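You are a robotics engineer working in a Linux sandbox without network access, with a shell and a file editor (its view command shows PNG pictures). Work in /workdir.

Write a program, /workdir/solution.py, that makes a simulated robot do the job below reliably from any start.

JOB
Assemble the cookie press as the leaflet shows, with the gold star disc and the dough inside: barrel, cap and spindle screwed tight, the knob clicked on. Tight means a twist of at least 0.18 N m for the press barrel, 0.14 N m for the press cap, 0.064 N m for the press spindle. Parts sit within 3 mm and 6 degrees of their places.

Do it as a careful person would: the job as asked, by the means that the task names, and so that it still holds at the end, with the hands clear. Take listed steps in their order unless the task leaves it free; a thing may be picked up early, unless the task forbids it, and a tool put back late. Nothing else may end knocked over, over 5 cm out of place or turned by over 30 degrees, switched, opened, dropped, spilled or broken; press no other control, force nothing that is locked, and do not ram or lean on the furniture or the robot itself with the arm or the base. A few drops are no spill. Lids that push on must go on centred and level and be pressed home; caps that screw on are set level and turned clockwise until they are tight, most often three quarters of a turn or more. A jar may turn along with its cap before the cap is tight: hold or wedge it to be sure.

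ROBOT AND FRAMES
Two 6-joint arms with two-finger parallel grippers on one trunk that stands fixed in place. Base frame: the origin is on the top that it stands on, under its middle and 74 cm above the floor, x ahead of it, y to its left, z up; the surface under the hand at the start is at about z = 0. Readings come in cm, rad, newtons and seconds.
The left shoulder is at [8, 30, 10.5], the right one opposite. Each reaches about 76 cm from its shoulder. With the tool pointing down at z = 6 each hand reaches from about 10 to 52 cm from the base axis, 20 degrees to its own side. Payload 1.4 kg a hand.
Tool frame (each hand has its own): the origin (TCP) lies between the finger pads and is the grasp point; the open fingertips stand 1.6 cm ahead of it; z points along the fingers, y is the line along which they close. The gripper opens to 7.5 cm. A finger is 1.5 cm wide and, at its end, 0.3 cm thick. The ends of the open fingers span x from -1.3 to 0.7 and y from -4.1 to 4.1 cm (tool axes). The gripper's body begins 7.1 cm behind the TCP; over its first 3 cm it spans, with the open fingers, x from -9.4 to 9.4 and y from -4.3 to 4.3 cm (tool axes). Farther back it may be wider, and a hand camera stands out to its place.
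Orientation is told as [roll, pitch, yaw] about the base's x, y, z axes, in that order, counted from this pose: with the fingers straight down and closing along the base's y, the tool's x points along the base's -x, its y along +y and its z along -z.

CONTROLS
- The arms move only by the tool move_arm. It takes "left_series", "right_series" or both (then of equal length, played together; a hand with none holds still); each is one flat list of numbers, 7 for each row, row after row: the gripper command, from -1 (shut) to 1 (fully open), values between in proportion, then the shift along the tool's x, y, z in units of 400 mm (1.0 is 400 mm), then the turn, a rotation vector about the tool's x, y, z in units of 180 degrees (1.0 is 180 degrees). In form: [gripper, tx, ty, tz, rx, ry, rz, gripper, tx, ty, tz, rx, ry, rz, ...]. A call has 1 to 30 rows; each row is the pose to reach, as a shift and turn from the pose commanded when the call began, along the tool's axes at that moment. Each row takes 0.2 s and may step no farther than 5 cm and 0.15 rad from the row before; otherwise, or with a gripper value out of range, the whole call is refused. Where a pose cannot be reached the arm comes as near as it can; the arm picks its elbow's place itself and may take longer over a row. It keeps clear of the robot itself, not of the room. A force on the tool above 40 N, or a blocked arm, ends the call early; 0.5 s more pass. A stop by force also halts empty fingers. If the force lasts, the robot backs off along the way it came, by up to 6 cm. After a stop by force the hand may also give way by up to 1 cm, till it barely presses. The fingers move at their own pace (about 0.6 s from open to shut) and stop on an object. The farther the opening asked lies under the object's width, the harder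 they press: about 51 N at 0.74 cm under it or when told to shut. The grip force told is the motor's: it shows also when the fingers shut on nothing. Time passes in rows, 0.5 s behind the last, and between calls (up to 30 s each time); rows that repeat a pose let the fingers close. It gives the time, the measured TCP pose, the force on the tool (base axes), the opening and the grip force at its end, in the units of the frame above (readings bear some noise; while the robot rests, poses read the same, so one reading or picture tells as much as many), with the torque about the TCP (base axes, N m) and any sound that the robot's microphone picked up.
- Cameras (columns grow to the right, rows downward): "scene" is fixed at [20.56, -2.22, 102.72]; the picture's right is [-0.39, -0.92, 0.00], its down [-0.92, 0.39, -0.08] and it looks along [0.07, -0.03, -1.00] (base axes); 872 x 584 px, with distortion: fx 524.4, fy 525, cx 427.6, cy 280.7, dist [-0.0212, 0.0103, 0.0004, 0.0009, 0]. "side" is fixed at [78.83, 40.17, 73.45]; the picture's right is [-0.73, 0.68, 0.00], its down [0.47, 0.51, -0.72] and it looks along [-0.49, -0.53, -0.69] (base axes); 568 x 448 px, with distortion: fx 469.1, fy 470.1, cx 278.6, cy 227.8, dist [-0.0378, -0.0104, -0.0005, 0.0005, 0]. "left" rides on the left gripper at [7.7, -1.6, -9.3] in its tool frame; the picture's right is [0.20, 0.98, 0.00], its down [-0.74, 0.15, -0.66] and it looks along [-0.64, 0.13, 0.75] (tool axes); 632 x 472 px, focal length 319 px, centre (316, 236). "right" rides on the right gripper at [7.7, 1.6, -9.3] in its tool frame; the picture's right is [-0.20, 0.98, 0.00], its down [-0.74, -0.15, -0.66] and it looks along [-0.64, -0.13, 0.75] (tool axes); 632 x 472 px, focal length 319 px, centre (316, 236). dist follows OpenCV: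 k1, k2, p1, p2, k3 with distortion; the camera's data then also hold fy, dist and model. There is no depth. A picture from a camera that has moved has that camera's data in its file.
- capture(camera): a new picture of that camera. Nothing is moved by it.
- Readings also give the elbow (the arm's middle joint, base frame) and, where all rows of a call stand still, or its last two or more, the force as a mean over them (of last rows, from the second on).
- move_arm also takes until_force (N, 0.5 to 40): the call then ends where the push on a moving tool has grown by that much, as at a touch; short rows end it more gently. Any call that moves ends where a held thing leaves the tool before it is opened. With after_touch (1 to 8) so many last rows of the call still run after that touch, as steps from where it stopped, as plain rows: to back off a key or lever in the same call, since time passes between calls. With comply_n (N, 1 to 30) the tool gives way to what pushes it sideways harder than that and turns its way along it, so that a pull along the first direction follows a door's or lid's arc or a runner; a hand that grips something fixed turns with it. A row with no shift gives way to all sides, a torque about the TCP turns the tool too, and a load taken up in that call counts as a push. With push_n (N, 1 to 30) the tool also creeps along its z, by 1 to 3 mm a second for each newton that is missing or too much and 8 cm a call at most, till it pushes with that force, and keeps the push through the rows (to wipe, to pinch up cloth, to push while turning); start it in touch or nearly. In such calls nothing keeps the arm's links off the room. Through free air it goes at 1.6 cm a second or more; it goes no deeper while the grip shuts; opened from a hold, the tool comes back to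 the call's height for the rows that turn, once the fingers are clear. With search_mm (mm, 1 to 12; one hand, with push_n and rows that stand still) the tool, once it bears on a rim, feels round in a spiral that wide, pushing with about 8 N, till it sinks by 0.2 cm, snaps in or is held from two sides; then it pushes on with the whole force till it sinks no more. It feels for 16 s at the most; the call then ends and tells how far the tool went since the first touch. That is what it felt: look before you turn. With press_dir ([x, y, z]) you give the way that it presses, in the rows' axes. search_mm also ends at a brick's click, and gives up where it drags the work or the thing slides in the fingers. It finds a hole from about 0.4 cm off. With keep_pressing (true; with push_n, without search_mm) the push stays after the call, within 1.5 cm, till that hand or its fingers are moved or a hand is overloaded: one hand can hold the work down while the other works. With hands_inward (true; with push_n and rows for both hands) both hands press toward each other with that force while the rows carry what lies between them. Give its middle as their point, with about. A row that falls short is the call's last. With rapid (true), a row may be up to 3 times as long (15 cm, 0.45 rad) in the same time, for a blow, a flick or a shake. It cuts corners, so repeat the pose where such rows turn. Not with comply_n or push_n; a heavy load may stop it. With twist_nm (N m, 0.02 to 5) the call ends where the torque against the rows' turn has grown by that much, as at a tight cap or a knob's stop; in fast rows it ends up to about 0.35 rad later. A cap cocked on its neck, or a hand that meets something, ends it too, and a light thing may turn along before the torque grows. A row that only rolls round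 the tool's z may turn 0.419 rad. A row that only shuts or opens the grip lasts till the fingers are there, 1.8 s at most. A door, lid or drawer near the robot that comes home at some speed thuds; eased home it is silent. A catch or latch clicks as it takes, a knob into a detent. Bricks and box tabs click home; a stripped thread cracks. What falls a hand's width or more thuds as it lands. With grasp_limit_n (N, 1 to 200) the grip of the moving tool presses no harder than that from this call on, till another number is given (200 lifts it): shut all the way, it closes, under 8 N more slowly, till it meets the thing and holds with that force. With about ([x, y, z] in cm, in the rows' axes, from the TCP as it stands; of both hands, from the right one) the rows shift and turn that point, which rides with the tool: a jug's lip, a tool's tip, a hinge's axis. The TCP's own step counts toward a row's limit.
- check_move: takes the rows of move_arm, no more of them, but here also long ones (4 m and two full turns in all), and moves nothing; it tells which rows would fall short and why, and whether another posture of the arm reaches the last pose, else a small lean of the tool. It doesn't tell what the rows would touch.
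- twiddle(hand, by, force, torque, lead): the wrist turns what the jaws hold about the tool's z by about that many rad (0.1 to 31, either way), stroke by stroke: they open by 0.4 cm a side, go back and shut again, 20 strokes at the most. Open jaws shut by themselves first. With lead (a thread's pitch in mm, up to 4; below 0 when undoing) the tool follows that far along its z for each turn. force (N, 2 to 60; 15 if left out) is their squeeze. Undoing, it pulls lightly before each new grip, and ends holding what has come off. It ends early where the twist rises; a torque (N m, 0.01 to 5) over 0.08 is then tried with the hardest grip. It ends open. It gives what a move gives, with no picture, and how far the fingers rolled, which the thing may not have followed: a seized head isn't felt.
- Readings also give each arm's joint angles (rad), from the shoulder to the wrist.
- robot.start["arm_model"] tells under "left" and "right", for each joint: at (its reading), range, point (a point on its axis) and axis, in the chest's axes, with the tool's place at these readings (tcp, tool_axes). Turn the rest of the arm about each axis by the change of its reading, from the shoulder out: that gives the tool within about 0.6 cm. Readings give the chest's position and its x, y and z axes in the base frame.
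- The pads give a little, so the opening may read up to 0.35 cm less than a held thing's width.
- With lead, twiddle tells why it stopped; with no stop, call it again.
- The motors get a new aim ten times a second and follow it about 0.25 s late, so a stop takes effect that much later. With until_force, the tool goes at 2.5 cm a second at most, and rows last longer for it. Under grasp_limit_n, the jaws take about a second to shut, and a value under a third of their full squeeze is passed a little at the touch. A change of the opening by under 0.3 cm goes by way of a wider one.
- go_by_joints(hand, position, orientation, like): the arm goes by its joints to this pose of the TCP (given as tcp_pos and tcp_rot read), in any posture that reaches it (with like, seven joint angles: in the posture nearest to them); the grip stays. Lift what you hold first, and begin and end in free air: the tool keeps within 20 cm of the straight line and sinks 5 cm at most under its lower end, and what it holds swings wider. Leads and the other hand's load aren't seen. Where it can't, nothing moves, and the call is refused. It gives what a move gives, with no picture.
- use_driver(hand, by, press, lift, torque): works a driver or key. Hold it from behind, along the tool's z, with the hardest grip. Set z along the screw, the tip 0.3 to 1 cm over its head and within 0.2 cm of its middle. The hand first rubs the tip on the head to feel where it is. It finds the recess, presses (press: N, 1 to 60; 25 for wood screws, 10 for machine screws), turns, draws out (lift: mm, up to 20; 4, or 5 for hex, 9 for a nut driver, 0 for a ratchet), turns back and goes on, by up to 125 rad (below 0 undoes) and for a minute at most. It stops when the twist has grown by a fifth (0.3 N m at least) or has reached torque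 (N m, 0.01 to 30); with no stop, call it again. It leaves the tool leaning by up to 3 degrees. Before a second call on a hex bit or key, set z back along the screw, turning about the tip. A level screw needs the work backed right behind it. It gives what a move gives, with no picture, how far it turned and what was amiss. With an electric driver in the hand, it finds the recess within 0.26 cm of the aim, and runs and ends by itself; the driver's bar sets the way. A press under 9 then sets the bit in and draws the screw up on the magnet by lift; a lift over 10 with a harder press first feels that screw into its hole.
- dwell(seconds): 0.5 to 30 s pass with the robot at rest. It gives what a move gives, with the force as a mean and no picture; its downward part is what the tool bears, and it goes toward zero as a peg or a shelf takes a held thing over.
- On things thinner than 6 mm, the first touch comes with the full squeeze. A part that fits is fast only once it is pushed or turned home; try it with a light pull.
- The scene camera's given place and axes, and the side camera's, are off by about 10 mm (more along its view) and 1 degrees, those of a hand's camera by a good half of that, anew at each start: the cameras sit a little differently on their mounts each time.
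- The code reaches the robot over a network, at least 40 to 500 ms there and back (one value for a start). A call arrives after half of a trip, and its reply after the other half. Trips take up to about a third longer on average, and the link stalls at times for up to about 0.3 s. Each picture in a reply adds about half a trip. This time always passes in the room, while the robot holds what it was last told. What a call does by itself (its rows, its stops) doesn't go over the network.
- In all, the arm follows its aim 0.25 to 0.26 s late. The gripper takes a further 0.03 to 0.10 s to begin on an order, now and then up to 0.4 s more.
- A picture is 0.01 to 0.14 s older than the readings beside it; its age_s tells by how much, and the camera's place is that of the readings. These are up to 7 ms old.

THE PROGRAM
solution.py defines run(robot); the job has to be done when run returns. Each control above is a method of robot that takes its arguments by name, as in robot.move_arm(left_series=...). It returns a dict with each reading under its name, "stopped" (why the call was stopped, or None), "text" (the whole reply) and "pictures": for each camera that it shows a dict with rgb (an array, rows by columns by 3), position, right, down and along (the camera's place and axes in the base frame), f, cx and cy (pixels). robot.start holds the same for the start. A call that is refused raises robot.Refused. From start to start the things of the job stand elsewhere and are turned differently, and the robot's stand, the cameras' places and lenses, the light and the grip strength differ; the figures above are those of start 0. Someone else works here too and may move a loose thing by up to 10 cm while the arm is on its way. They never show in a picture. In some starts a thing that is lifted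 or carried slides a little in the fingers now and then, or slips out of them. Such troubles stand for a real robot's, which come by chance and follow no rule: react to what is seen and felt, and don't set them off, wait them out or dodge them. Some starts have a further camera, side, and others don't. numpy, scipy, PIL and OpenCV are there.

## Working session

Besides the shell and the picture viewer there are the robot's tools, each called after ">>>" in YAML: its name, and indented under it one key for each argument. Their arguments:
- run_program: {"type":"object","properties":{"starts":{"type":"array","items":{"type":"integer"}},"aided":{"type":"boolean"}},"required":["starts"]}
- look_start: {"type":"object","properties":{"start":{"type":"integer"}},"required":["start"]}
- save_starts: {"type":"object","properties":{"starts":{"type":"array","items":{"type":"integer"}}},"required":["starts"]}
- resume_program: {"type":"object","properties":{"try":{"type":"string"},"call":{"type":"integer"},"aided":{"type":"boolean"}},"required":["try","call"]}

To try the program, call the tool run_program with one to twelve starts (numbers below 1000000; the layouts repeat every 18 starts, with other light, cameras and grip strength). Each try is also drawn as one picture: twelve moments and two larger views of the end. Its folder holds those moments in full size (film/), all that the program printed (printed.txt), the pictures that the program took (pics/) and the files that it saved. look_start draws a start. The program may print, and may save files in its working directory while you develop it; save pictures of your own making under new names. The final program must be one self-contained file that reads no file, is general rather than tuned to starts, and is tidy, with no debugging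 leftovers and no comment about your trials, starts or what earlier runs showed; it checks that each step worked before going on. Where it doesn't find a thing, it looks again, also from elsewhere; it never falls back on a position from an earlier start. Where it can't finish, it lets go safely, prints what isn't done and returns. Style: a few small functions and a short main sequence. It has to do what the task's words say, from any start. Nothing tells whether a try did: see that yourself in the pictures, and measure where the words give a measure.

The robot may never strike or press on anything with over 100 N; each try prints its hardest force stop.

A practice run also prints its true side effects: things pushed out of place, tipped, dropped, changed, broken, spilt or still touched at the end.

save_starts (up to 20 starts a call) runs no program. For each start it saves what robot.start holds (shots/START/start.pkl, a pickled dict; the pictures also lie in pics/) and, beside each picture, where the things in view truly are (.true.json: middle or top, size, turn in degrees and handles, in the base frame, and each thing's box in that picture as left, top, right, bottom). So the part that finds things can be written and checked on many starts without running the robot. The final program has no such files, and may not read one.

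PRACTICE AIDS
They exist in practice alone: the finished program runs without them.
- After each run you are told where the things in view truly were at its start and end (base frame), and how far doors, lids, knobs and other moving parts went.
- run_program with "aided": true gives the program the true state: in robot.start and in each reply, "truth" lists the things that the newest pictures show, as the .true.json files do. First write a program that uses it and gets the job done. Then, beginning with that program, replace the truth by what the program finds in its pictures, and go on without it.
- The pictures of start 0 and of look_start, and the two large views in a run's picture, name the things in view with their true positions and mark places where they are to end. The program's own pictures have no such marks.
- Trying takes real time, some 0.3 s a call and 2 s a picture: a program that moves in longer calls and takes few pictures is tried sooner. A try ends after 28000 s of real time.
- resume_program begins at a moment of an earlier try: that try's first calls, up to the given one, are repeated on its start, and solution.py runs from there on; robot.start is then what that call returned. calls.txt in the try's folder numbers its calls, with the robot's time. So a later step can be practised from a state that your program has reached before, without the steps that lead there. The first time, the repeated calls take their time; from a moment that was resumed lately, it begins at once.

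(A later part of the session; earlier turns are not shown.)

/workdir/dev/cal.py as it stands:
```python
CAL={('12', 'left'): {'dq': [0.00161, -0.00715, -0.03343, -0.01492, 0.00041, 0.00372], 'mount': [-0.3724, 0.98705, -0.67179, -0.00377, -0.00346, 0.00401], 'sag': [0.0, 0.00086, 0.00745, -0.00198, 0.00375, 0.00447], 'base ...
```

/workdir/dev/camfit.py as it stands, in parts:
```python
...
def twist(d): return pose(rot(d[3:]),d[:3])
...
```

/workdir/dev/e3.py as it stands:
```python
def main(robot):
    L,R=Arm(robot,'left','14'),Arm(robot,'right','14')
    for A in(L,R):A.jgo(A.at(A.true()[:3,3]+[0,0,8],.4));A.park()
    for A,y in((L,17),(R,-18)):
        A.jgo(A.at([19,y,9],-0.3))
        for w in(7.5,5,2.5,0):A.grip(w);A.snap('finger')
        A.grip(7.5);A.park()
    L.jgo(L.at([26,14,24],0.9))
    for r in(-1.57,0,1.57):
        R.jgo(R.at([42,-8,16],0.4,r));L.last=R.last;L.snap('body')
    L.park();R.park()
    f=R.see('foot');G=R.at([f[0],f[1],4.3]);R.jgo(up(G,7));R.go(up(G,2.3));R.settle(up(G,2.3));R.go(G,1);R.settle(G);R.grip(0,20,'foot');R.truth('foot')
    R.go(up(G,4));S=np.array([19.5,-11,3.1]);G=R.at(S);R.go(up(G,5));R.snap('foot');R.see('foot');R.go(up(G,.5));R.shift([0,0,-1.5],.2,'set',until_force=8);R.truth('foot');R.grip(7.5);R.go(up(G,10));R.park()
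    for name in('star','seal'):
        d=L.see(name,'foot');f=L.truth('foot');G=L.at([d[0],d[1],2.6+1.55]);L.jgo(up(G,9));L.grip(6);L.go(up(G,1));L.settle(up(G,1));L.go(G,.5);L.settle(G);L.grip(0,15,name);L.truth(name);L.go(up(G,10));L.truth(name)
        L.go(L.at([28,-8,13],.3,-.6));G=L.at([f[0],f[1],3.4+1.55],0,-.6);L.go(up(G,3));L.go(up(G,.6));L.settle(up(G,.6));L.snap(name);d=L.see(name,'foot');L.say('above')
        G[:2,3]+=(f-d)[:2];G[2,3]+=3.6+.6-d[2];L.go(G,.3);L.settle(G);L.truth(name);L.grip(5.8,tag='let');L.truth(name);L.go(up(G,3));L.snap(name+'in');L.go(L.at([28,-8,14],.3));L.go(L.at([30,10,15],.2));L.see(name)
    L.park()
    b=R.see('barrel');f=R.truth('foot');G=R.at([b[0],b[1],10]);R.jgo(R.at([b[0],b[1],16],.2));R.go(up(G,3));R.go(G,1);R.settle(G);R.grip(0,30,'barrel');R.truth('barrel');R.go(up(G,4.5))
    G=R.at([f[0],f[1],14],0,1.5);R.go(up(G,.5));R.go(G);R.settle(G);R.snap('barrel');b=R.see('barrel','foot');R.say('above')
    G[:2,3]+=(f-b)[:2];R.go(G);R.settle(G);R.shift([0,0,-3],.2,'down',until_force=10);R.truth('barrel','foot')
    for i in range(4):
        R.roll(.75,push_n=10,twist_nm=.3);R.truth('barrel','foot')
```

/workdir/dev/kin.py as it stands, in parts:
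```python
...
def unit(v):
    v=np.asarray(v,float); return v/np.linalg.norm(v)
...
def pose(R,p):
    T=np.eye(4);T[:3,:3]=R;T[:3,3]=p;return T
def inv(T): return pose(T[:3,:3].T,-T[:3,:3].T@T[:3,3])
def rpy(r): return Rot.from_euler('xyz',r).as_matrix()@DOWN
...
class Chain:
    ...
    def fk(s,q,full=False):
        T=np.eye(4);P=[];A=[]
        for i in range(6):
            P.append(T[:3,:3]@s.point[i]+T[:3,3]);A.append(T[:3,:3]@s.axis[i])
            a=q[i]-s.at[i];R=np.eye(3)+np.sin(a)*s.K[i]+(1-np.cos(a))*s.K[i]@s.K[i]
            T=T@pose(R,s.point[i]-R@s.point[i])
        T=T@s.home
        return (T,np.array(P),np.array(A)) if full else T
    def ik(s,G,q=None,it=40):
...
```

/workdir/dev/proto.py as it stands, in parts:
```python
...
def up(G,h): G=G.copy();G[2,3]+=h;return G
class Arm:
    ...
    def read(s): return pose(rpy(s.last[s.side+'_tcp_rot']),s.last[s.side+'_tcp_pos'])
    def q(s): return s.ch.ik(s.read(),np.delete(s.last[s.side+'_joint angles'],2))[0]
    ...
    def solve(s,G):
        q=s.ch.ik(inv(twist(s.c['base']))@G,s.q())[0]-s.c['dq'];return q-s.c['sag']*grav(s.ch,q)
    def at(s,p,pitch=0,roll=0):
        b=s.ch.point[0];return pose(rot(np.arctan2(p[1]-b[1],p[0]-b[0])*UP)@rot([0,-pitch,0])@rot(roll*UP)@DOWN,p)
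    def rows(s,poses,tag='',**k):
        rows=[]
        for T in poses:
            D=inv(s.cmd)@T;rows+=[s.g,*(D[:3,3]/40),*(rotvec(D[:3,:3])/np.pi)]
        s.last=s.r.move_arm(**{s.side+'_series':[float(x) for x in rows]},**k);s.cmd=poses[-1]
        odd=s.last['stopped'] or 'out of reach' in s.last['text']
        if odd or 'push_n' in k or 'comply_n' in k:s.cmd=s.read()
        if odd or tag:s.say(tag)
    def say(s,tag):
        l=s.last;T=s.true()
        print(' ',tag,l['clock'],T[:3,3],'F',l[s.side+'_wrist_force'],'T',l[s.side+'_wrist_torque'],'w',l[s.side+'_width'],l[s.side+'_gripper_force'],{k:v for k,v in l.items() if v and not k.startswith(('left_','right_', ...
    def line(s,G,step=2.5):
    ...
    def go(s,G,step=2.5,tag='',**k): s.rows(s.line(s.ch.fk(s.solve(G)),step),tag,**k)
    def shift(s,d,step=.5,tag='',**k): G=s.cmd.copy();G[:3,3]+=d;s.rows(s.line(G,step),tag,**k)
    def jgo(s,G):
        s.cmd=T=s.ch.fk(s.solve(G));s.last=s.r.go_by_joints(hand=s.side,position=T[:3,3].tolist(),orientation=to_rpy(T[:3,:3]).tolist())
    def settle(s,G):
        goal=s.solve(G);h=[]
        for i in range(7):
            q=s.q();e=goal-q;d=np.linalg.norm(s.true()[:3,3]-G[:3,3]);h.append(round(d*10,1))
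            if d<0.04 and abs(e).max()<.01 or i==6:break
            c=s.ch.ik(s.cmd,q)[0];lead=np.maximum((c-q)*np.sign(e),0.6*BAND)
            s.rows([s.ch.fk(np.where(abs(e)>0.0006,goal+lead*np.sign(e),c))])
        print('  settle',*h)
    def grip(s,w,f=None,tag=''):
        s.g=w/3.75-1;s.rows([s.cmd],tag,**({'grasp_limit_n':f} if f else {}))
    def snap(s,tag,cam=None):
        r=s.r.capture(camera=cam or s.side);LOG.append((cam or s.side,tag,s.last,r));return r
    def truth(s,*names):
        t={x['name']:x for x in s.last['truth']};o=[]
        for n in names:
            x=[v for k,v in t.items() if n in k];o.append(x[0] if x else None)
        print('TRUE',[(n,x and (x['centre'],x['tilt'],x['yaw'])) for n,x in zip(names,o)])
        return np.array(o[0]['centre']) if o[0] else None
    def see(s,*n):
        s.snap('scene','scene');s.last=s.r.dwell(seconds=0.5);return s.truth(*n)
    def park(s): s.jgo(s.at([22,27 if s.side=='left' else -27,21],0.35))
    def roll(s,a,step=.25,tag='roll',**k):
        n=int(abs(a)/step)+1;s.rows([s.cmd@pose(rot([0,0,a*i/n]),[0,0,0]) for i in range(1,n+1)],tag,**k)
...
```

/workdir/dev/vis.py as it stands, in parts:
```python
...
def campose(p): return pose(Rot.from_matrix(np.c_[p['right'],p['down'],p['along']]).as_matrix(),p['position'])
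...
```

View /workdir/v/m.png

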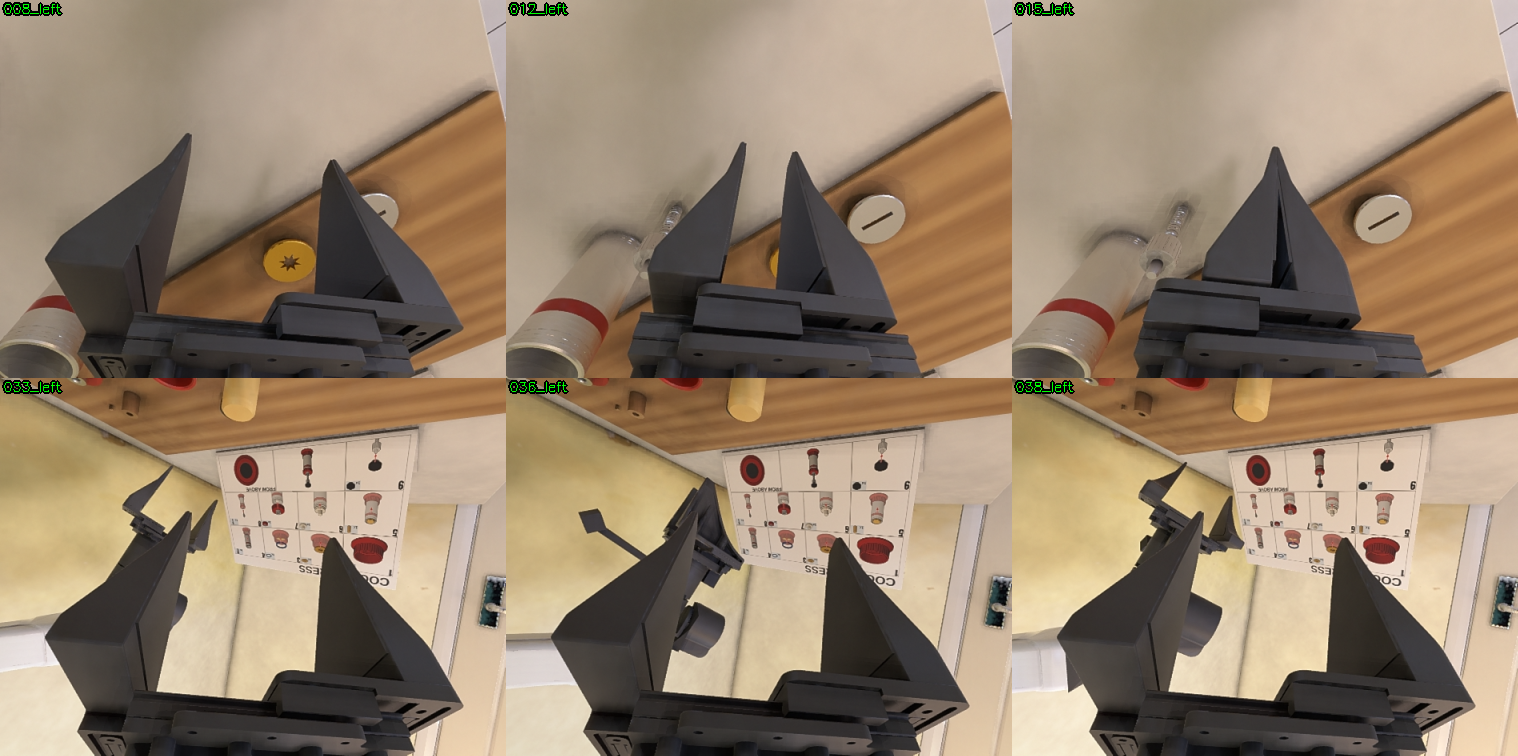

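View /workdir/runs/004_start14/film.png

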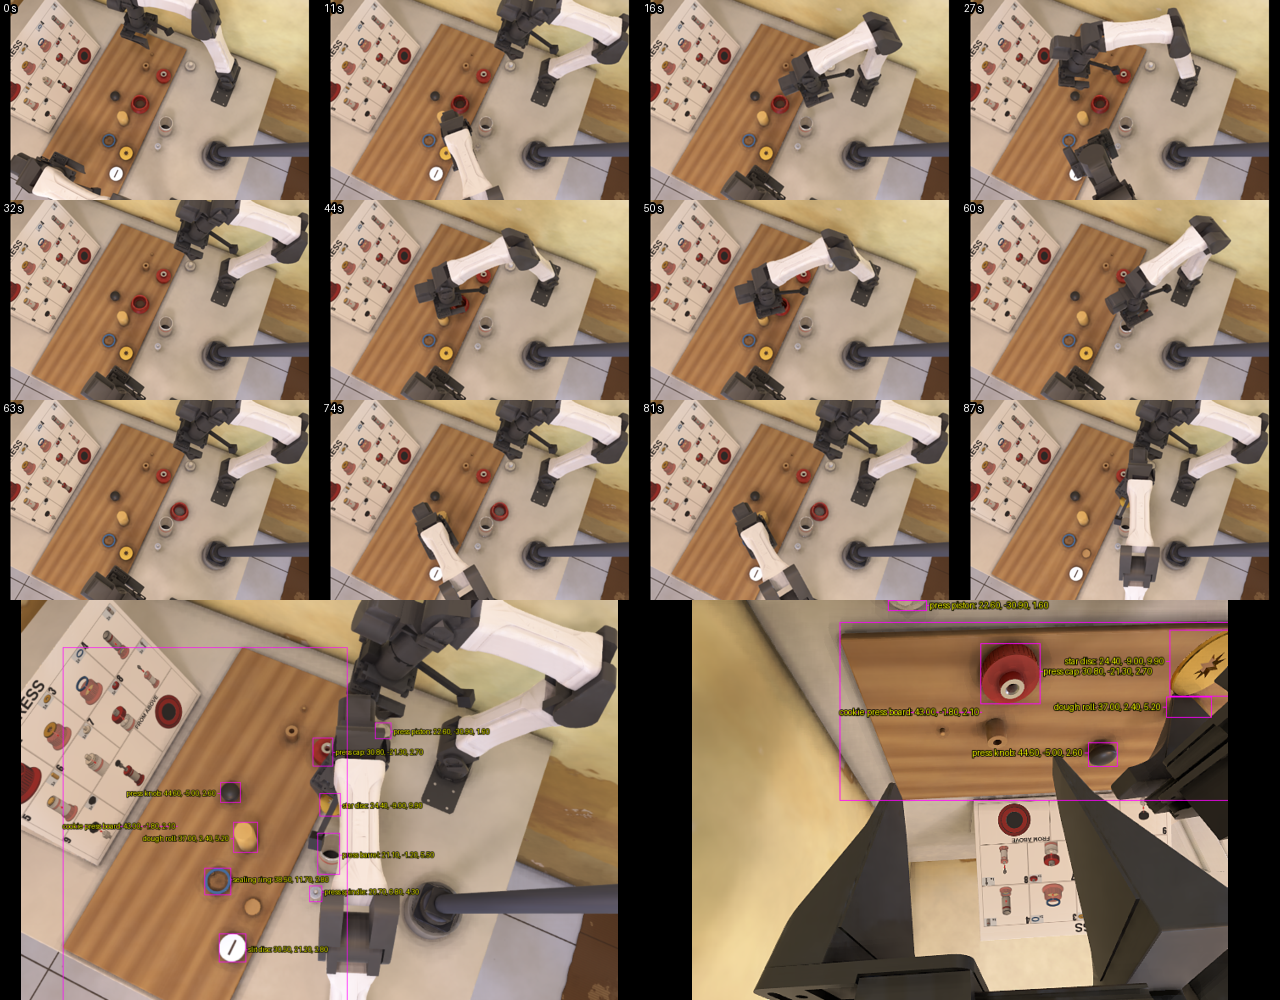

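```bash
cd /workdir/dev; cat > a8.py <<'EOF'
from camfit import *
from cal import CAL
import pickle
np.set_printoptions(precision=2,suppress=True,linewidth=220)
st,LOG=pickle.load(open('../runs/004_start14/log.pkl','rb'))
F=[l for l in LOG if l[1]=='finger']
def mount(l):
    s=l[0];p=l[3]['pictures'][s];T=pose(rpy(l[2][s+'_tcp_rot']),l[2][s+'_tcp_pos'])
    return inv(T)@campose(p)@twist(CAL['14',s]['mount']),p,l[2][s+'_width']
if __name__=='__main__':
  for l in F[::4]:
    s=l[0];p=l[3]['pictures'][s];T=pose(rpy(l[2][s+'_tcp_rot']),l[2][s+'_tcp_pos']);print((inv(T)@campose(p)).round(4).tolist())
  print([mount(l)[2] for l in F])
  # corners picked in the 0.8 montage: openings 7.5, 2.5, 0
  C={'tipA':(-1,[(189,134),(744-506,143),(1274-1012,147)]),'tipB':(1,[(332,160),(795-506,152),(1277-1012,147)]),
  'outA':(-1,[(46,258),(649-506,273),(1203-1012,280)]),'inA':(-1,[(137,245),(724-506,256),(1274-1012,261)]),
  'shoulderA':(-1,[(62,233),(659-506,247),(1211-1012,254)]),'slideB':(1,[(463,325),(896-506,321),(1361-1012,319)]),'slideB2':(1,[(281,291),(697-506,283),(1160-1012,277)]),'kneeA':(-1,[(166,161),(727-506,171),(1261-1012,177)])}
  for n,(sg,uv) in C.items():
    A=np.zeros((3,3));b=np.zeros(3)
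    for l,u in zip((F[0],F[2],F[3]),uv):
        M,p,w=mount(l);d=unit(M[:3,:3]@[(u[0]/.8-316)/319.1,(u[1]/.8-236)/319.1,1]);o=M[:3,3]-[0,sg*w/2,0];P=np.eye(3)-np.outer(d,d);A+=P;b+=P@o
    print(n,np.linalg.solve(A,b))
  ims=[]
  for l in [l for l in LOG if l[1]=='body']:
    ims.append(cv2.resize((255*(l[3]['pictures']['left']['rgb'][90:370,70:330,::-1]/255.)**.55).astype('u1'),None,fx=2,fy=2,interpolation=cv2.INTER_CUBIC))
  a=np.hstack(ims);b=np.hstack([cv2.resize((255*(mount(l)[1]['rgb'][140:,:,::-1]/255.)**.55).astype('u1'),(780,410)) for l in(F[0],F[4])])
  cv2.imwrite('../v/m.png',np.vstack([a,b]))
EOF
python3 a8.py
```

```text
[[0.2025, -0.7374, -0.6444, 7.78], [0.9793, 0.1531, 0.1326, -1.5911], [0.0009, -0.6579, 0.7531, -9.3091], [0.0, 0.0, 0.0, 1.0]]
[[-0.2018, -0.7393, -0.6425, 7.8073], [0.9794, -0.1519, -0.1328, 1.6653], [0.0006, -0.6561, 0.7547, -9.186], [0.0, 0.0, 0.0, 1.0]]
[7.47, 5.02, 2.48, 0.0, 7.49, 5.0, 2.5, 0.0]
tipA [ 0.68 -0.09  1.14]
tipB [0.56 0.13 1.33]
outA [ 0.85 -2.29 -6.54]
inA [ 0.8  -0.32 -5.71]
shoulderA [ 1.06 -2.21 -5.85]
slideB [ 0.61  2.29 -7.1 ]
slideB2 [ 0.68 -3.47 -6.59]
kneeA [ 0.37 -0.68 -1.01]
```

View /workdir/v/m.png

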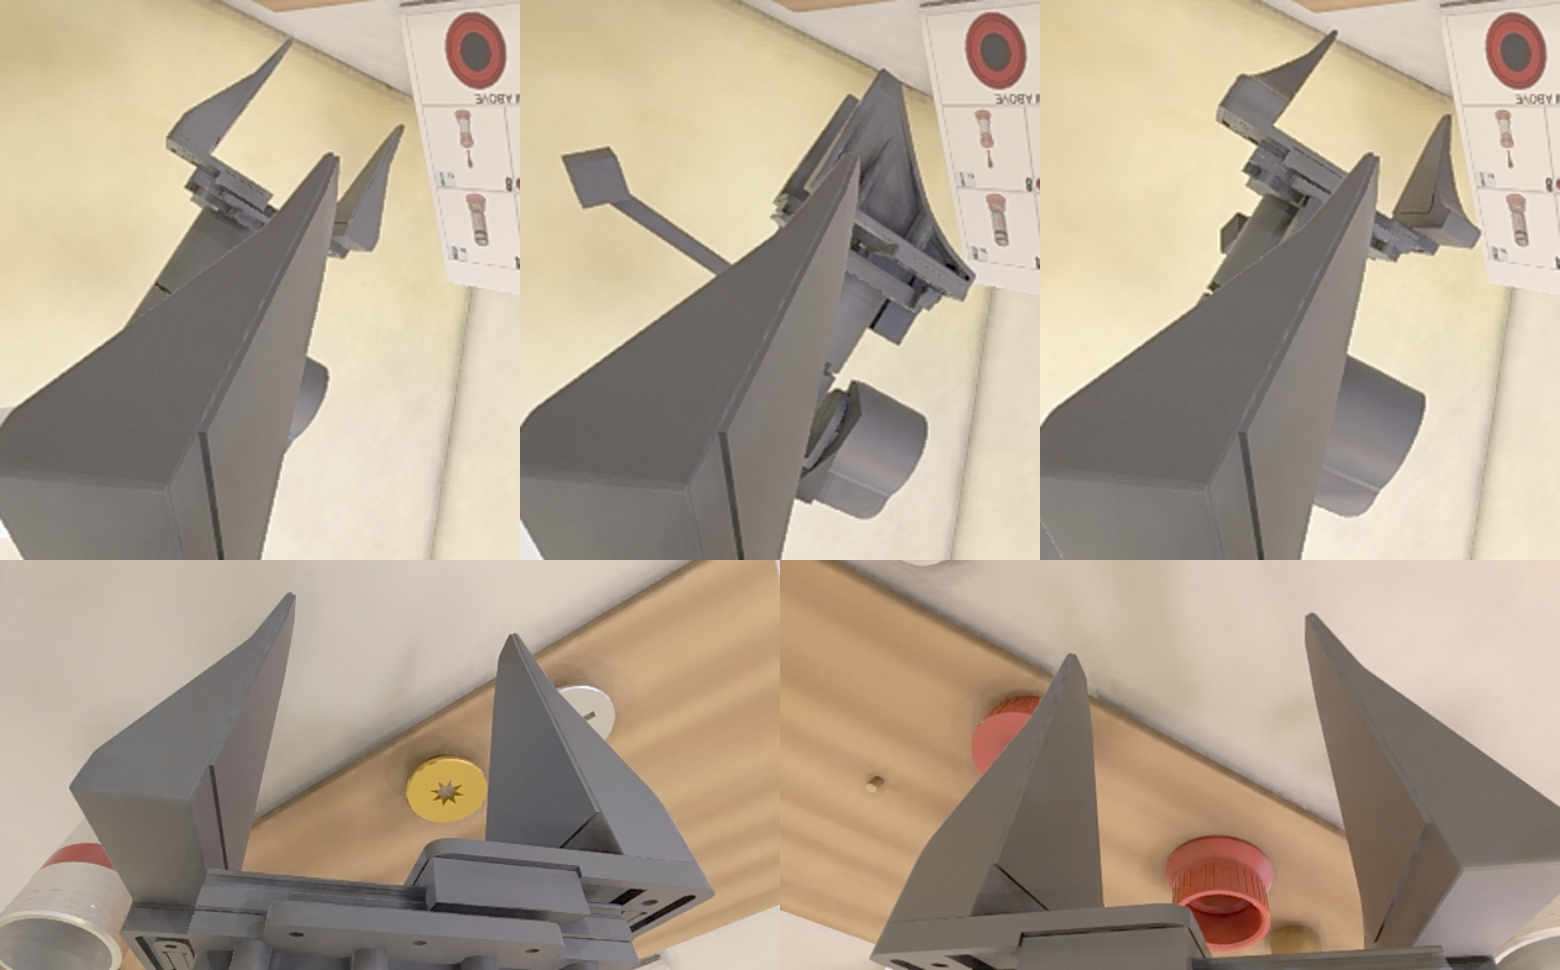

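```bash
cd /workdir/dev
python3 - <<'EOF'
s=open('proto.py').read()
s=s.replace("s.at([22,27 if s.side=='left' else -27,21],0.35)","s.at([18,30 if s.side=='left' else -30,27],0.85)")
s=s.replace("{k:v for k,v in l.items() if v and not k.startswith((","{k:v for k,v in l.items() if v and not k.startswith(('stopped ',")
open('proto.py','w').write(s)
s=open('e3.py').read()
a=s.index("    for A,y in");b=s.index("    f=R.see('foot')")
s=s[:a]+s[b:]
s=s.replace("R.at([f[0],f[1],4.3])","R.at([f[0],f[1],4.3],0,-1.3)").replace("G=R.at(S)","G=R.at(S,0,-1.4)")
open('e3.py','w').write(s)
EOF
cat kin.py cal.py proto.py e3.py > ../solution.py
```

```text
(no output)
```

>>> run_program:
  starts: [14]
  aided: true

```text
start 14: the program crashed; ended at 4 s after 4 calls; force stops 0; side effects: none; picture: runs/005_start14/film.png
truly, at the start (base frame, cm): press foot ring middle [34.3, -6.3, 2.9], turned -158.0 degrees; star disc middle [30.5, 13.2, 2.8], turned -90.0 degrees; sealing ring middle [38.5, 11.7, 2.8], turned -90.0 degrees; dough roll middle [37.0, 2.4, 5.2], turned -167.0 degrees; press piston middle [22.6, -30.9, 1.6], turned 127.0 degrees; press barrel middle [21.2, -1.2, 5.5], turned -59.0 degrees; press cap middle [30.8, -21.3, 2.7], turned -38.0 degrees; press spindle middle [20.7, 6.8, 4.3], turned -152.0 degrees; press knob middle [44.6, -5.0, 2.6], turned -81.0 degrees; slit disc middle [30.5, 21.2, 2.8], turned -90.0 degrees; cookie press board middle [43.0, -1.8, 2.1], turned -90.0 degrees; leaflet middle [71.3, -2.4, 13.3], turned -90.0 degrees
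truly, at the end (base frame, cm): press foot ring middle [34.3, -6.3, 2.9], turned -158.0 degrees; star disc middle [30.5, 13.2, 2.8], turned -90.0 degrees; sealing ring middle [38.5, 11.7, 2.8], turned -90.0 degrees; dough roll middle [37.0, 2.4, 5.2], turned -167.0 degrees; press piston middle [22.6, -30.9, 1.6], turned 127.0 degrees; press barrel middle [21.2, -1.2, 5.5], turned -59.0 degrees; press cap middle [30.8, -21.3, 2.7], turned -38.0 degrees; press spindle middle [20.7, 6.8, 4.3], turned -152.0 degrees; press knob middle [44.6, -5.0, 2.6], turned -81.0 degrees; slit disc middle [30.5, 21.2, 2.8], turned -90.0 degrees; cookie press board middle [43.0, -1.8, 2.1], turned -90.0 degrees; leaflet middle [71.3, -2.4, 13.3], turned -90.0 degrees
Traceback (most recent call last):
  File "solution.py", line 107, in run
    try: main(robot)
         ~~~~^^^^^^^
  File "solution.py", line 111, in main
    for A in(L,R):A.jgo(A.at(A.true()[:3,3]+[0,0,8],.4));A.park()
                                                         ~~~~~~^^
  File "solution.py", line 103, in park
    def park(s): s.jgo(s.at([18,30 if s.side=='left' else -30,27],0.85))
                 ~~~~~^^^^^^^^^^^^^^^^^^^^^^^^^^^^^^^^^^^^^^^^^^^^^^^^^^
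  File "solution.py", line 82, in jgo
    s.cmd=T=s.ch.fk(s.solve(G));s.last=s.r.go_by_joints(hand=s.side,position=T[:3,3].tolist(),orientation=to_rpy(T[:3,:3]).tolist())
                                       ~~~~~~~~~~~~~~~~^^^^^^^^^^^^^^^^^^^^^^^^^^^^^^^^^^^^^^^^^^^^^^^^^^^^^^^^^^^^^^^^^^^^^^^^^^^^^
Refused: it found no way there; nothing moved
```

```bash
cd /workdir; head -c -2500 runs/005_start14/printed.txt
```

```text
(no output)
```

```bash
cd /workdir/dev; python3 - <<'EOF'
s=open('proto.py').read()
s=s.replace("s.jgo(s.at([18,30 if s.side=='left' else -30,27],0.85))","p=[21,30 if s.side=='left' else -30,28];s.cmd=pose(rpy([0,-.85,0]),p);s.last=s.r.go_by_joints(hand=s.side,position=p,orientation=[0,-.85,0])")
open('proto.py','w').write(s)
EOF
cat kin.py cal.py proto.py e3.py > ../solution.py
```

```text
(no output)
```

>>> run_program:
  starts: [14]
  aided: true

```text
start 14: the program crashed; ended at 85 s after 79 calls; force stops 0; side effects: none; picture: runs/006_start14/film.png
truly, at the start (base frame, cm): press foot ring middle [34.3, -6.3, 2.9], turned -158.0 degrees; star disc middle [30.5, 13.2, 2.8], turned -90.0 degrees; sealing ring middle [38.5, 11.7, 2.8], turned -90.0 degrees; dough roll middle [37.0, 2.4, 5.2], turned -167.0 degrees; press piston middle [22.6, -30.9, 1.6], turned 127.0 degrees; press barrel middle [21.2, -1.2, 5.5], turned -59.0 degrees; press cap middle [30.8, -21.3, 2.7], turned -38.0 degrees; press spindle middle [20.7, 6.8, 4.3], turned -152.0 degrees; press knob middle [44.6, -5.0, 2.6], turned -81.0 degrees; slit disc middle [30.5, 21.2, 2.8], turned -90.0 degrees; cookie press board middle [43.0, -1.8, 2.1], turned -90.0 degrees; leaflet middle [71.3, -2.4, 13.3], turned -90.0 degrees
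truly, at the end (base frame, cm): press foot ring middle [19.5, -11.4, 1.7], turned -150.0 degrees; star disc middle [19.5, -11.4, 1.4], turned -161.0 degrees; sealing ring middle [38.5, 11.7, 2.8], turned -90.0 degrees; dough roll middle [37.0, 2.4, 5.2], turned -167.0 degrees; press piston middle [22.6, -30.9, 1.6], turned 127.0 degrees; press barrel middle [21.2, -1.2, 5.5], turned -59.0 degrees; press cap middle [30.8, -21.3, 2.7], turned -39.0 degrees; press spindle middle [20.7, 6.8, 4.3], turned -152.0 degrees; press knob middle [44.6, -5.0, 2.6], turned -81.0 degrees; slit disc middle [30.5, 21.2, 2.8], turned -90.0 degrees; cookie press board middle [43.0, -1.8, 2.1], turned -90.0 degrees; leaflet middle [71.3, -2.4, 13.3], turned -90.0 degrees
r 53.9 [30.49 13.23  4.18] F [-0.1, 0.6, -0.3] T [0.02, 0.03, -0.01] w 4.72 11.4 {}
TRUE [('star', ([30.5, 13.2, 2.8], 0, -90.0))]
TRUE [('star', ([30.6, 13.2, 12.0], 1, -90.0))]
   59.8 [ 20.51 -10.87   8.61] F [-2.2, 3.8, -1.6] T [0.0, -0.02, -0.03] w 4.72 11.0 {'left hand out of reach, approached as far as the arm can': 'row 5 (row 5: joint 4 at its end (1 is at the shoulder); short by 1.0 cm and 0.035 rad)'}
  settle 4.1 1.5 1.4 1.6 1.3 1.4 3.1
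TRUE [('star', ([19.5, -11.4, 4.0], 1, -162.0)), ('foot', ([19.5, -11.4, 1.7], 0, -150.0))]
  above 68.0 [ 19.54 -11.36   5.27] F [0.1, -1.1, -0.7] T [0.03, 0.02, 0.01] w 4.72 11.3 {}
  settle 2.5 0.9 1.6 0.8 2.3 1.3 1.2
TRUE [('star', ([19.5, -11.5, 3.9], 1, -162.0))]
  let 76.1 [ 19.38 -11.44   5.19] F [1.1, 0.6, -0.1] T [0.02, 0.04, -0.04] w 5.82 0.1 {}
TRUE [('star', ([19.5, -11.4, 1.4], 0, -161.0))]
   77.0 [ 19.35 -11.35   6.48] F [-0.4, 2.2, -0.6] T [-0.05, 0.01, -0.04] w 5.82 0.0 {'left hand out of reach, approached as far as the arm can': 'row 1 (row 1: joint 4 at its end (1 is at the shoulder); short by 1.1 cm and 0.0 rad)'}
TRUE [('star', ([19.5, -11.4, 1.4], 0, -161.0))]
TRUE [('seal', ([38.5, 11.7, 2.8], 0, -90.0)), ('foot', ([19.5, -11.4, 1.7], 0, -150.0))]
TRUE [('foot', ([19.5, -11.4, 1.7], 0, -150.0))]
Traceback (most recent call last):
  File "solution.py", line 107, in run
    try: main(robot)
         ~~~~^^^^^^^
  File "solution.py", line 115, in main
    d=L.see(name,'foot');f=L.truth('foot');G=L.at([d[0],d[1],2.6+1.55]);L.jgo(up(G,9));L.grip(6);L.go(up(G,1));L.settle(up(G,1));L.go(G,.5);L.settle(G);L.grip(0,15,name);L.truth(name);L.go(up(G,10));L.truth(name)
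                                                                        ~~~~~^^^^^^^^^
  File "solution.py", line 82, in jgo
    s.cmd=T=s.ch.fk(s.solve(G));s.last=s.r.go_by_joints(hand=s.side,position=T[:3,3].tolist(),orientation=to_rpy(T[:3,:3]).tolist())
                                       ~~~~~~~~~~~~~~~~^^^^^^^^^^^^^^^^^^^^^^^^^^^^^^^^^^^^^^^^^^^^^^^^^^^^^^^^^^^^^^^^^^^^^^^^^^^^^
Refused: it found no way there; nothing moved
```

```bash
cd /workdir; head -c -2500 runs/006_start14/printed.txt
```

```text
TRUE [('foot', ([34.3, -6.3, 2.9], 0, -158.0))]
  settle 5.6 2.8 0.8 1.1 3.6 1.2 1.4
  settle 6.1 2.8 1.0 1.0 0.6 0.7 1.6
  foot 23.8 [34.42 -6.26  4.42] F [0.3, 0.6, -0.4] T [0.0, -0.02, 0.01] w 5.89 16.9 {}
TRUE [('foot', ([34.3, -6.3, 2.9], 0, -158.0))]
TRUE [('foot', ([19.5, -11.3, 6.5], 1, -150.0))]
  set 32.1 [ 19.48 -11.15   3.3 ] F [-0.5, -1.3, -0.1] T [-0.01, -0.03, 0.02] w 5.89 16.5 {'stopped': "stopped in row 7 (right hand): the force on the tool changed by as much as was asked; the commanded pose now lies on the row's line, as far along as the tool got"}
TRUE [('foot', ([19.5, -11.4, 1.7], 0, -150.0))]
TRUE [('star', ([30.5, 13.2, 2.8], 0, -90.0)), ('foot', ([19.5, -11.4, 1.7], 0, -150.0))]
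TRUE [('foot', ([19.5, -11.4, 1.7], 0, -150.0))]
  settle 5.8 1.5 1.1 1.1 0.4 0.3
  settle 4.5 1.1 0.7 0.8 0.5 0.3
  sta
```

```bash
cd /workdir/dev; cat > e4.py <<'EOF'
def main(robot):
    L,R=Arm(robot,'left','14'),Arm(robot,'right','14')
    rng=np.random.default_rng(0);L.jgo(L.at([25,5,19],.3));c=L.ch.ik(L.cmd,L.q())[0];LOG.append(('step',c.copy(),L.q(),L.q()))
    for i in range(50):
        c=c+rng.normal(0,1,6)*[.004,.01,.01,.01,.01,.01]*rng.choice([.4,1,2]);L.rows([L.ch.fk(c)]);q=L.q()
        if i<15:L.last=robot.dwell(seconds=2)
        LOG.append(('step',c.copy(),q,L.q()))
    for name in('seal',):
        d=L.see(name,'foot');f=L.truth('foot');G=L.at([d[0],d[1],2.6+1.55]);L.jgo(L.at([d[0],d[1],15],.3));L.grip(6);L.go(up(G,1));L.settle(up(G,1));L.go(G,.5);L.settle(G);L.grip(0,15,name);L.truth(name);L.go(L.at([d[0],d[1],15],.3));L.truth(name)
        L.go(L.at([28,-8,13],.3,-.6));G=L.at([f[0],f[1],3.4+1.55],0,-.6);L.go(up(G,1));L.settle(up(G,.2));L.snap(name);d=L.see(name,'foot');L.say('above')
        L.grip(5.8,tag='let');L.truth(name);L.go(L.at([f[0],f[1],9],.2,-.6));L.snap(name+'in');L.go(L.at([28,-8,14],.3));L.go(L.at([30,10,15],.2));L.see(name)
    L.park()
    b=R.see('barrel');f=R.truth('foot');G=R.at([b[0],b[1],10]);R.jgo(R.at([b[0],b[1],16],.2));R.go(up(G,3));R.go(G,1);R.settle(G);R.grip(0,30,'barrel');R.truth('barrel');R.go(up(G,4.5))
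    G=R.at([f[0],f[1],14],0,1.5);R.go(up(G,.5));R.go(G);R.settle(G);R.snap('barrel');b=R.see('barrel','foot');R.say('above')
    G[:2,3]+=(f-b)[:2];R.go(G);R.settle(G);R.shift([0,0,-3],.2,'down',until_force=10);R.truth('barrel','foot')
    for i in range(4):
        R.roll(.75,push_n=10,twist_nm=.3);R.truth('barrel','foot')
EOF
sed -i "s/{k:v for k,v in l.items() if v and not/{k[:25]:str(v)[:150] for k,v in l.items() if v and not/" proto.py
cat kin.py cal.py proto.py e4.py > ../solution.py
```

```text
(no output)
```

>>> resume_program:
  try: "006_start14"
  call: 78
  aided: true

```text
start 14: the program ran to its end; ended at 251 s after 135 calls; force stops 0; side effects: press barrel is still touched; picture: runs/007_start14/film.png
truly, at the start (base frame, cm): press foot ring middle [34.3, -6.3, 2.9], turned -158.0 degrees; star disc middle [30.5, 13.2, 2.8], turned -90.0 degrees; sealing ring middle [38.5, 11.7, 2.8], turned -90.0 degrees; dough roll middle [37.0, 2.4, 5.2], turned -167.0 degrees; press piston middle [22.6, -30.9, 1.6], turned 127.0 degrees; press barrel middle [21.2, -1.2, 5.5], turned -59.0 degrees; press cap middle [30.8, -21.3, 2.7], turned -38.0 degrees; press spindle middle [20.7, 6.8, 4.3], turned -152.0 degrees; press knob middle [44.6, -5.0, 2.6], turned -81.0 degrees; slit disc middle [30.5, 21.2, 2.8], turned -90.0 degrees; cookie press board middle [43.0, -1.8, 2.1], turned -90.0 degrees; leaflet middle [71.3, -2.4, 13.3], turned -90.0 degrees
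truly, at the end (base frame, cm): press foot ring middle [19.5, -11.6, 1.7], turned -154.0 degrees; star disc middle [19.5, -11.7, 1.4], turned -165.0 degrees; sealing ring middle [19.5, -11.7, 1.8], turned -171.0 degrees; dough roll middle [37.0, 2.4, 5.2], turned -167.0 degrees; press piston middle [22.6, -30.9, 1.6], turned 127.0 degrees; press barrel middle [19.4, -11.6, 8.3], turned -154.0 degrees; press cap middle [30.8, -21.3, 2.7], turned -39.0 degrees; press spindle middle [20.7, 6.8, 4.3], turned -152.0 degrees; press knob middle [44.6, -5.0, 2.6], turned -81.0 degrees; cookie press board middle [43.0, -1.8, 2.1], turned -90.0 degrees; slit disc middle [30.5, 21.2, 2.8], turned -90.0 degrees
TRUE [('seal', ([38.5, 11.7, 2.8], 0, -90.0)), ('foot', ([19.5, -11.4, 1.7], 0, -150.0))]
TRUE [('foot', ([19.5, -11.4, 1.7], 0, -150.0))]
  settle 3.0 0.9 1.2 2.1 1.1 1.5 1.0
  settle 3.8 0.5 0.8 0.5 1.1 0.8 0.3
  seal 192.0 [38.46 11.7   4.16] F [-0.9, -0.3, 0.1] T [-0.01, -0.02, 0.02] w 4.75 12.8 {}
TRUE [('seal', ([38.5, 11.7, 2.8], 1, -90.0))]
TRUE [('seal', ([38.9, 11.5, 13.0], 16, -91.0))]
  settle 11.8 3.5 2.4 1.4 1.5 1.2 1.3
TRUE [('seal', ([19.5, -11.5, 3.8], 1, -167.0)), ('foot', ([19.5, -11.4, 1.7], 0, -150.0))]
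  above 205.5 [ 19.53 -11.34   5.04] F [-0.4, 1.0, -0.7] T [-0.02, -0.03, -0.01] w 4.75 12.7 {}
  let 206.6 [ 19.5  -11.34   5.04] F [-1.5, 1.6, 0.3] T [-0.05, 0.03, 0.01] w 5.84 0.0 {}
TRUE [('seal', ([19.5, -11.5, 1.8], 0, -167.0))]
TRUE [('seal', ([19.5, -11.5, 1.8], 0, -167.0))]
TRUE [('barrel', ([21.2, -1.2, 5.5], 0, -59.0))]
TRUE [('foot', ([19.5, -11.4, 1.7], 0, -150.0))]
  settle 5.5 1.1 1.5 1.0 2.2 0.9 0.2
  barrel 228.5 [21.13 -1.18  9.99] F [-0.2, -0.3, 0.2] T [0.02, -0.02, 0.0] w 4.86 26.4 {}
TRUE [('barrel', ([21.0, -1.1, 5.5], 1, -59.0))]
  settle 1.6 0.3
TRUE [('barrel', ([19.1, -11.4, 9.6], 0, 19.0)), ('foot', ([19.5, -11.4, 1.7], 0, -150.0))]
  above 236.3 [ 19.49 -11.4   14.01] F [1.0, 1.5, -0.1] T [-0.03, -0.01, 0.01] w 4.86 26.8 {}
  settle 2.5 2.6 1.8 0.9 0.8 0.4
  down 244.9 [ 19.9  -11.47  12.79] F [-0.5, 0.0, -0.3] T [-0.04, 0.05, 0.0] w 4.86 27.0 {'stopped': "stopped in row 12 (right hand): the force on the tool changed by as much as was asked; the commanded pose now lies on the row's line, as far along as "}
TRUE [('barrel', ([19.5, -11.4, 8.4], 0, 19.0)), ('foot', ([19.5, -11.4, 1.7], 0, -150.0))]
  roll 246.4 [ 19.77 -11.78  12.66] F [0.1, -1.9, 7.4] T [0.06, 0.26, 0.07] w 4.86 26.5 {}
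TRUE [('barrel', ([19.5, -11.6, 8.4], 0, -24.0)), ('foot', ([19.5, -11.6, 1.7], 0, -154.0))]
  roll 247.9 [ 19.58 -11.74  12.57] F [-1.8, -1.9, 8.7] T [0.01, -0.1, 0.07] w 4.86 26.8 {}
TRUE [('barrel', ([19.5, -11.6, 8.3], 0, -67.0)), ('foot', ([19.5, -11.6, 1.7], 0, -154.0))]
  roll 249.4 [ 19.49 -11.61  12.54] F [0.8, -1.4, 14.1] T [-0.15, -0.15, 0.09] w 4.85 26.3 {}
TRUE [('barrel', ([19.5, -11.6, 8.3], 0, -110.0)), ('foot', ([19.5, -11.6, 1.7], 0, -154.0))]
  roll 250.9 [ 19.42 -11.49  12.5 ] F [0.8, 0.0, 9.4] T [-0.4, 0.01, 0.04] w 4.85 26.0 {}
TRUE [('barrel', ([19.4, -11.6, 8.3], 0, -154.0)), ('foot', ([19.5, -11.6, 1.7], 0, -154.0))]
```

```bash
cd /workdir; ls runs; head -c -2500 runs/007_start14/printed.txt; cd dev; python3 - <<'EOF'
import pickle,numpy as np
np.set_printoptions(precision=1,suppress=True,linewidth=220,sign=' ',floatmode='fixed')
st,LOG=pickle.load(open('../runs/007_start14/log.pkl','rb'))
S=np.array([l[1:] for l in LOG if l[0]=='step'])*1000
print('creep',(S[1:16,2]-S[1:16,1]).std(0))
for j in (0,1,3):
    print(j,'dc',np.diff(S[:24,0,j]));print(j,'dq',np.diff(S[:24,2,j]));print(j,'lag',(S[:24,0,j]-S[:24,2,j])[1:])
EOF
```

```text
002_start0
003_start12
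003_start14
003_start17
004_start14
005_start14
006_start14
007_start14
creep [ 0.5  1.2  1.2  1.1  0.8  0.9]
0 dc [  0.5   3.8  -0.9  -0.5  -5.9   0.9   2.4  11.7  -0.0  -1.1  -2.1   8.0   0.4   5.0   6.3 -10.7   7.0   0.9   1.2  -0.2  -4.2   4.6   0.6]
0 dq [ 1.7  2.4  0.3 -1.4 -0.8  0.2 -0.6  6.9  3.6  0.1  2.3  5.7 -0.6  2.2  6.1 -6.4  5.5 -0.3 -2.1  1.8 -1.5  0.7 -0.2]
0 lag [ 1.8  3.2  2.1  2.9 -2.2 -1.5  1.5  6.3  2.6  1.4 -3.0 -0.6  0.4  3.2  3.4 -0.9  0.6  1.8  5.1  3.0  0.3  4.2  5.0]
1 dc [ -1.3  -7.0 -12.5  13.7 -18.4   0.9  -5.0  39.2  13.1  -1.7  31.7 -12.4  40.0  11.6  -4.3 -28.0 -25.6  -1.5   3.4  -3.1   2.7 -23.7   1.3]
1 dq [ -4.3  -1.5 -14.6  -0.4  -6.8  -0.3  -4.0  20.3  16.2   0.1  25.8  -0.6  30.9   9.4  -1.7 -11.6 -21.4  -4.5  -0.4   0.6   0.1 -19.1  -0.8]
1 lag [ -8.0 -13.5 -11.4   2.7  -8.9  -7.8  -8.8  10.1   7.0   5.2  11.1  -0.7   8.5  10.7   8.1  -8.4 -12.6  -9.6  -5.9  -9.6  -7.1 -11.6  -9.5]
3 dc [  1.0  -6.2  -5.4   3.5   4.4  -2.6   5.4  26.3   7.9   7.0  12.7 -26.4 -12.7 -15.1   2.5  19.8  12.4  13.9   3.2   1.0  13.2   3.4  -7.6]
3 dq [ 11.3  -1.7  -2.7   0.2   1.3   0.5   2.1  20.7  11.3   4.9  14.8  -9.8 -14.0 -18.1  -2.5   1.6  21.7  12.9   5.1   6.2   8.0   3.4  -0.1]
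3 lag [  4.4  -0.1  -2.9   0.4   3.5   0.4   3.7   9.3   6.0   8.0   5.9 -10.7  -9.3  -6.3  -1.3  16.9   7.6   8.6   6.7   1.5   6.7   6.7  -0.8]
```

```bash
cd /workdir/dev; tail -1 ../runs/007_start14/calls.txt; sed -i "s/str(v)\[:150\]/str(v)[11:90]/; s/print('  settle',\*h)/pass/" proto.py; cat > e5.py <<'EOF'
def main(robot):
    L,R=Arm(robot,'left','14'),Arm(robot,'right','14')
    for i in range(8):
        b=R.truth('barrel','foot');G=R.at(b+[0,0,4.3],0,1.5)
        R.grip(6.3);R.go(R.at(b+[0,0,4.3],0,0));R.go(G);R.settle(G);R.grip(0,30)
        R.roll(3,push_n=12,twist_nm=.15)
        if R.last['stopped']:break
    print(R.last['stopped'])
    for i in range(9):
        R.truth('barrel','foot');R.roll(.08,push_n=12 if i<5 else 25)
    R.truth('barrel','foot')
EOF
cat kin.py cal.py proto.py e5.py > ../solution.py
```

```text
213 250.9 s move_arm
```

>>> resume_program:
  try: "007_start14"
  call: 213
  aided: true

```text
start 14: the program ran to its end; ended at 395 s after 86 calls; force stops 0; side effects: press barrel is still touched; picture: runs/008_start14/film.png
truly, at the start (base frame, cm): press foot ring middle [34.3, -6.3, 2.9], turned -158.0 degrees; star disc middle [30.5, 13.2, 2.8], turned -90.0 degrees; sealing ring middle [38.5, 11.7, 2.8], turned -90.0 degrees; dough roll middle [37.0, 2.4, 5.2], turned -167.0 degrees; press piston middle [22.6, -30.9, 1.6], turned 127.0 degrees; press barrel middle [21.2, -1.2, 5.5], turned -59.0 degrees; press cap middle [30.8, -21.3, 2.7], turned -38.0 degrees; press spindle middle [20.7, 6.8, 4.3], turned -152.0 degrees; press knob middle [44.6, -5.0, 2.6], turned -81.0 degrees; slit disc middle [30.5, 21.2, 2.8], turned -90.0 degrees; cookie press board middle [43.0, -1.8, 2.1],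 turned -90.0 degrees; leaflet middle [71.3, -2.4, 13.3], turned -90.0 degrees
truly, at the end (base frame, cm): press foot ring middle [9.4, -13.2, 1.7], turned -23.0 degrees; star disc middle [9.5, -13.1, 1.4], turned -35.0 degrees; sealing ring middle [9.5, -13.2, 1.8], turned -41.0 degrees; dough roll middle [37.0, 2.4, 5.2], turned -167.0 degrees; press piston middle [22.6, -30.9, 1.6], turned 127.0 degrees; press barrel middle [9.4, -13.2, 7.5], turned 139.0 degrees; press cap middle [30.8, -21.3, 2.7], turned -39.0 degrees; press spindle middle [20.7, 6.8, 4.3], turned -152.0 degrees; press knob middle [44.6, -5.0, 2.6], turned -81.0 degrees; slit disc middle [30.5, 21.2, 2.8], turned -90.0 degrees; cookie press board middle [43.0, -1.8, 2.1], turned -90.0 degrees
w 4.87 31.5 {}
TRUE [('barrel', ([15.0, -11.3, 7.7], 0, -120.0)), ('foot', ([15.0, -11.3, 1.7], 0, 148.0))]
  roll 349.9 [ 13.35 -11.25  11.24] F [0.5, -4.4, 11.8] T [0.08, -0.04, 0.12] w 4.89 25.7 {}
TRUE [('barrel', ([12.9, -11.2, 7.6], 0, 71.0)), ('foot', ([12.9, -11.2, 1.7], 0, 116.0))]
  roll 369.0 [ 11.29 -11.39  11.02] F [1.1, -2.2, 13.7] T [0.12, -0.09, 0.07] w 4.85 30.4 {}
TRUE [('barrel', ([10.9, -11.4, 7.5], 1, -97.0)), ('foot', ([10.9, -11.5, 1.7], 1, 86.0))]
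  roll 387.4 [ 10.49 -12.75  11.45] F [0.5, 2.0, 2.9] T [-0.06, -0.04, -0.05] w 4.83 25.8 {'stopped': 'row 8 (right hand): the torque grew by the amount asked; the commanded pose is '}
stopped in row 8 (right hand): the torque grew by the amount asked; the commanded pose is now the measured one
TRUE [('barrel', ([10.1, -13.1, 7.5], 0, 177.0)), ('foot', ([10.1, -13.1, 1.7], 0, 14.0))]
  roll 388.2 [ 10.37 -12.7   11.4 ] F [-1.5, 1.9, 7.9] T [0.03, -0.09, 0.03] w 4.83 32.0 {}
TRUE [('barrel', ([9.9, -13.0, 7.5], 0, 174.0)), ('foot', ([9.9, -13.0, 1.7], 0, 11.0))]
  roll 389.1 [ 10.41 -12.74  11.38] F [2.5, 0.9, 10.8] T [-0.19, 0.22, 0.14] w 4.83 31.3 {}
TRUE [('barrel', ([10.0, -13.1, 7.5], 0, 169.0)), ('foot', ([10.0, -13.1, 1.7], 0, 7.0))]
  roll 390.0 [ 10.29 -12.82  11.39] F [0.7, 2.0, 9.7] T [0.14, -0.01, 0.08] w 4.83 32.1 {}
TRUE [('barrel', ([9.8, -13.1, 7.5], 0, 165.0)), ('foot', ([9.8, -13.1, 1.7], 0, 2.0))]
  roll 390.9 [ 10.24 -12.84  11.37] F [-0.6, 1.3, 11.7] T [-0.19, -0.07, 0.15] w 4.83 31.8 {}
TRUE [('barrel', ([9.8, -13.1, 7.5], 0, 160.0)), ('foot', ([9.8, -13.1, 1.7], 0, -2.0))]
  roll 391.8 [ 10.17 -12.86  11.37] F [-0.4, 3.8, 12.1] T [-0.37, 0.0, 0.14] w 4.83 31.7 {}
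TRUE [('barrel', ([9.7, -13.1, 7.5], 0, 156.0)), ('foot', ([9.7, -13.1, 1.7], 0, -7.0))]
  roll 392.7 [ 10.17 -12.92  11.35] F [0.8, 2.3, 18.0] T [-0.43, -0.01, 0.16] w 4.83 32.1 {}
TRUE [('barrel', ([9.7, -13.2, 7.5], 0, 152.0)), ('foot', ([9.7, -13.2, 1.7], 0, -11.0))]
  roll 393.6 [ 10.04 -13.05  11.32] F [-1.0, 1.6, 19.6] T [-0.48, -0.1, 0.34] w 4.83 32.5 {}
TRUE [('barrel', ([9.5, -13.3, 7.5], 0, 147.0)), ('foot', ([9.5, -13.3, 1.7], 0, -15.0))]
  roll 394.5 [  9.98 -13.01  11.29] F [2.7, 1.0, 22.2] T [-0.55, -0.02, 0.3] w 4.83 31.3 {}
TRUE [('barrel', ([9.5, -13.2, 7.5], 0, 143.0)), ('foot', ([9.5, -13.2, 1.7], 0, -19.0))]
  roll 395.4 [  9.91 -13.02  11.26] F [2.4, 0.1, 24.9] T [-0.29, -0.13, 0.21] w 4.83 31.9 {}
TRUE [('barrel', ([9.4, -13.2, 7.5], 0, 139.0)), ('foot', ([9.4, -13.2, 1.7], 0, -23.0))]
```

```bash
cd /workdir; head -c -2500 runs/008_start14/printed.txt; tail -1 runs/008_start14/calls.txt
```

```text
TRUE [('barrel', ([19.4, -11.6, 8.3], 0, -154.0)), ('foot', ([19.5, -11.6, 1.7], 0, -154.0))]
  roll 270.5 [ 18.47 -11.83  12.19] F [4.0, -2.2, 15.5] T [-0.39, 0.14, 0.09] w 4.91 31.6 {}
TRUE [('barrel', ([18.0, -11.7, 8.1], 0, 34.0)), ('foot', ([18.0, -11.7, 1.7], 0, -176.0))]
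  roll 290.0 [ 16.97 -11.64  11.25] F [2.8, -0.8, 13.2] T [0.02, -0.09, 0.07] w 4.86 31.1 {}
TRUE [('barrel', ([16.8, -11.7, 8.0], 0, -133.0)), ('foot', ([16.8, -11.7, 1.7], 0, 168.0))]
  roll 310.3 [ 16.53 -11.5   10.75] F [2.9, 0.0, 12.2] T [-0.59, 0.04, 0.06] w 4.86 32.1 {}
TRUE [('barrel', ([16.4, -11.5, 7.9], 0, 53.0)), ('foot', ([16.4, -11.5, 1.7], 0, 170.0))]
  roll 330.3 [ 15.4  -11.31  11.81] F [0.7, -2.5, 12.2] T [-0.02, -0.12, 0.02] 299 395.4 s move_arm
```

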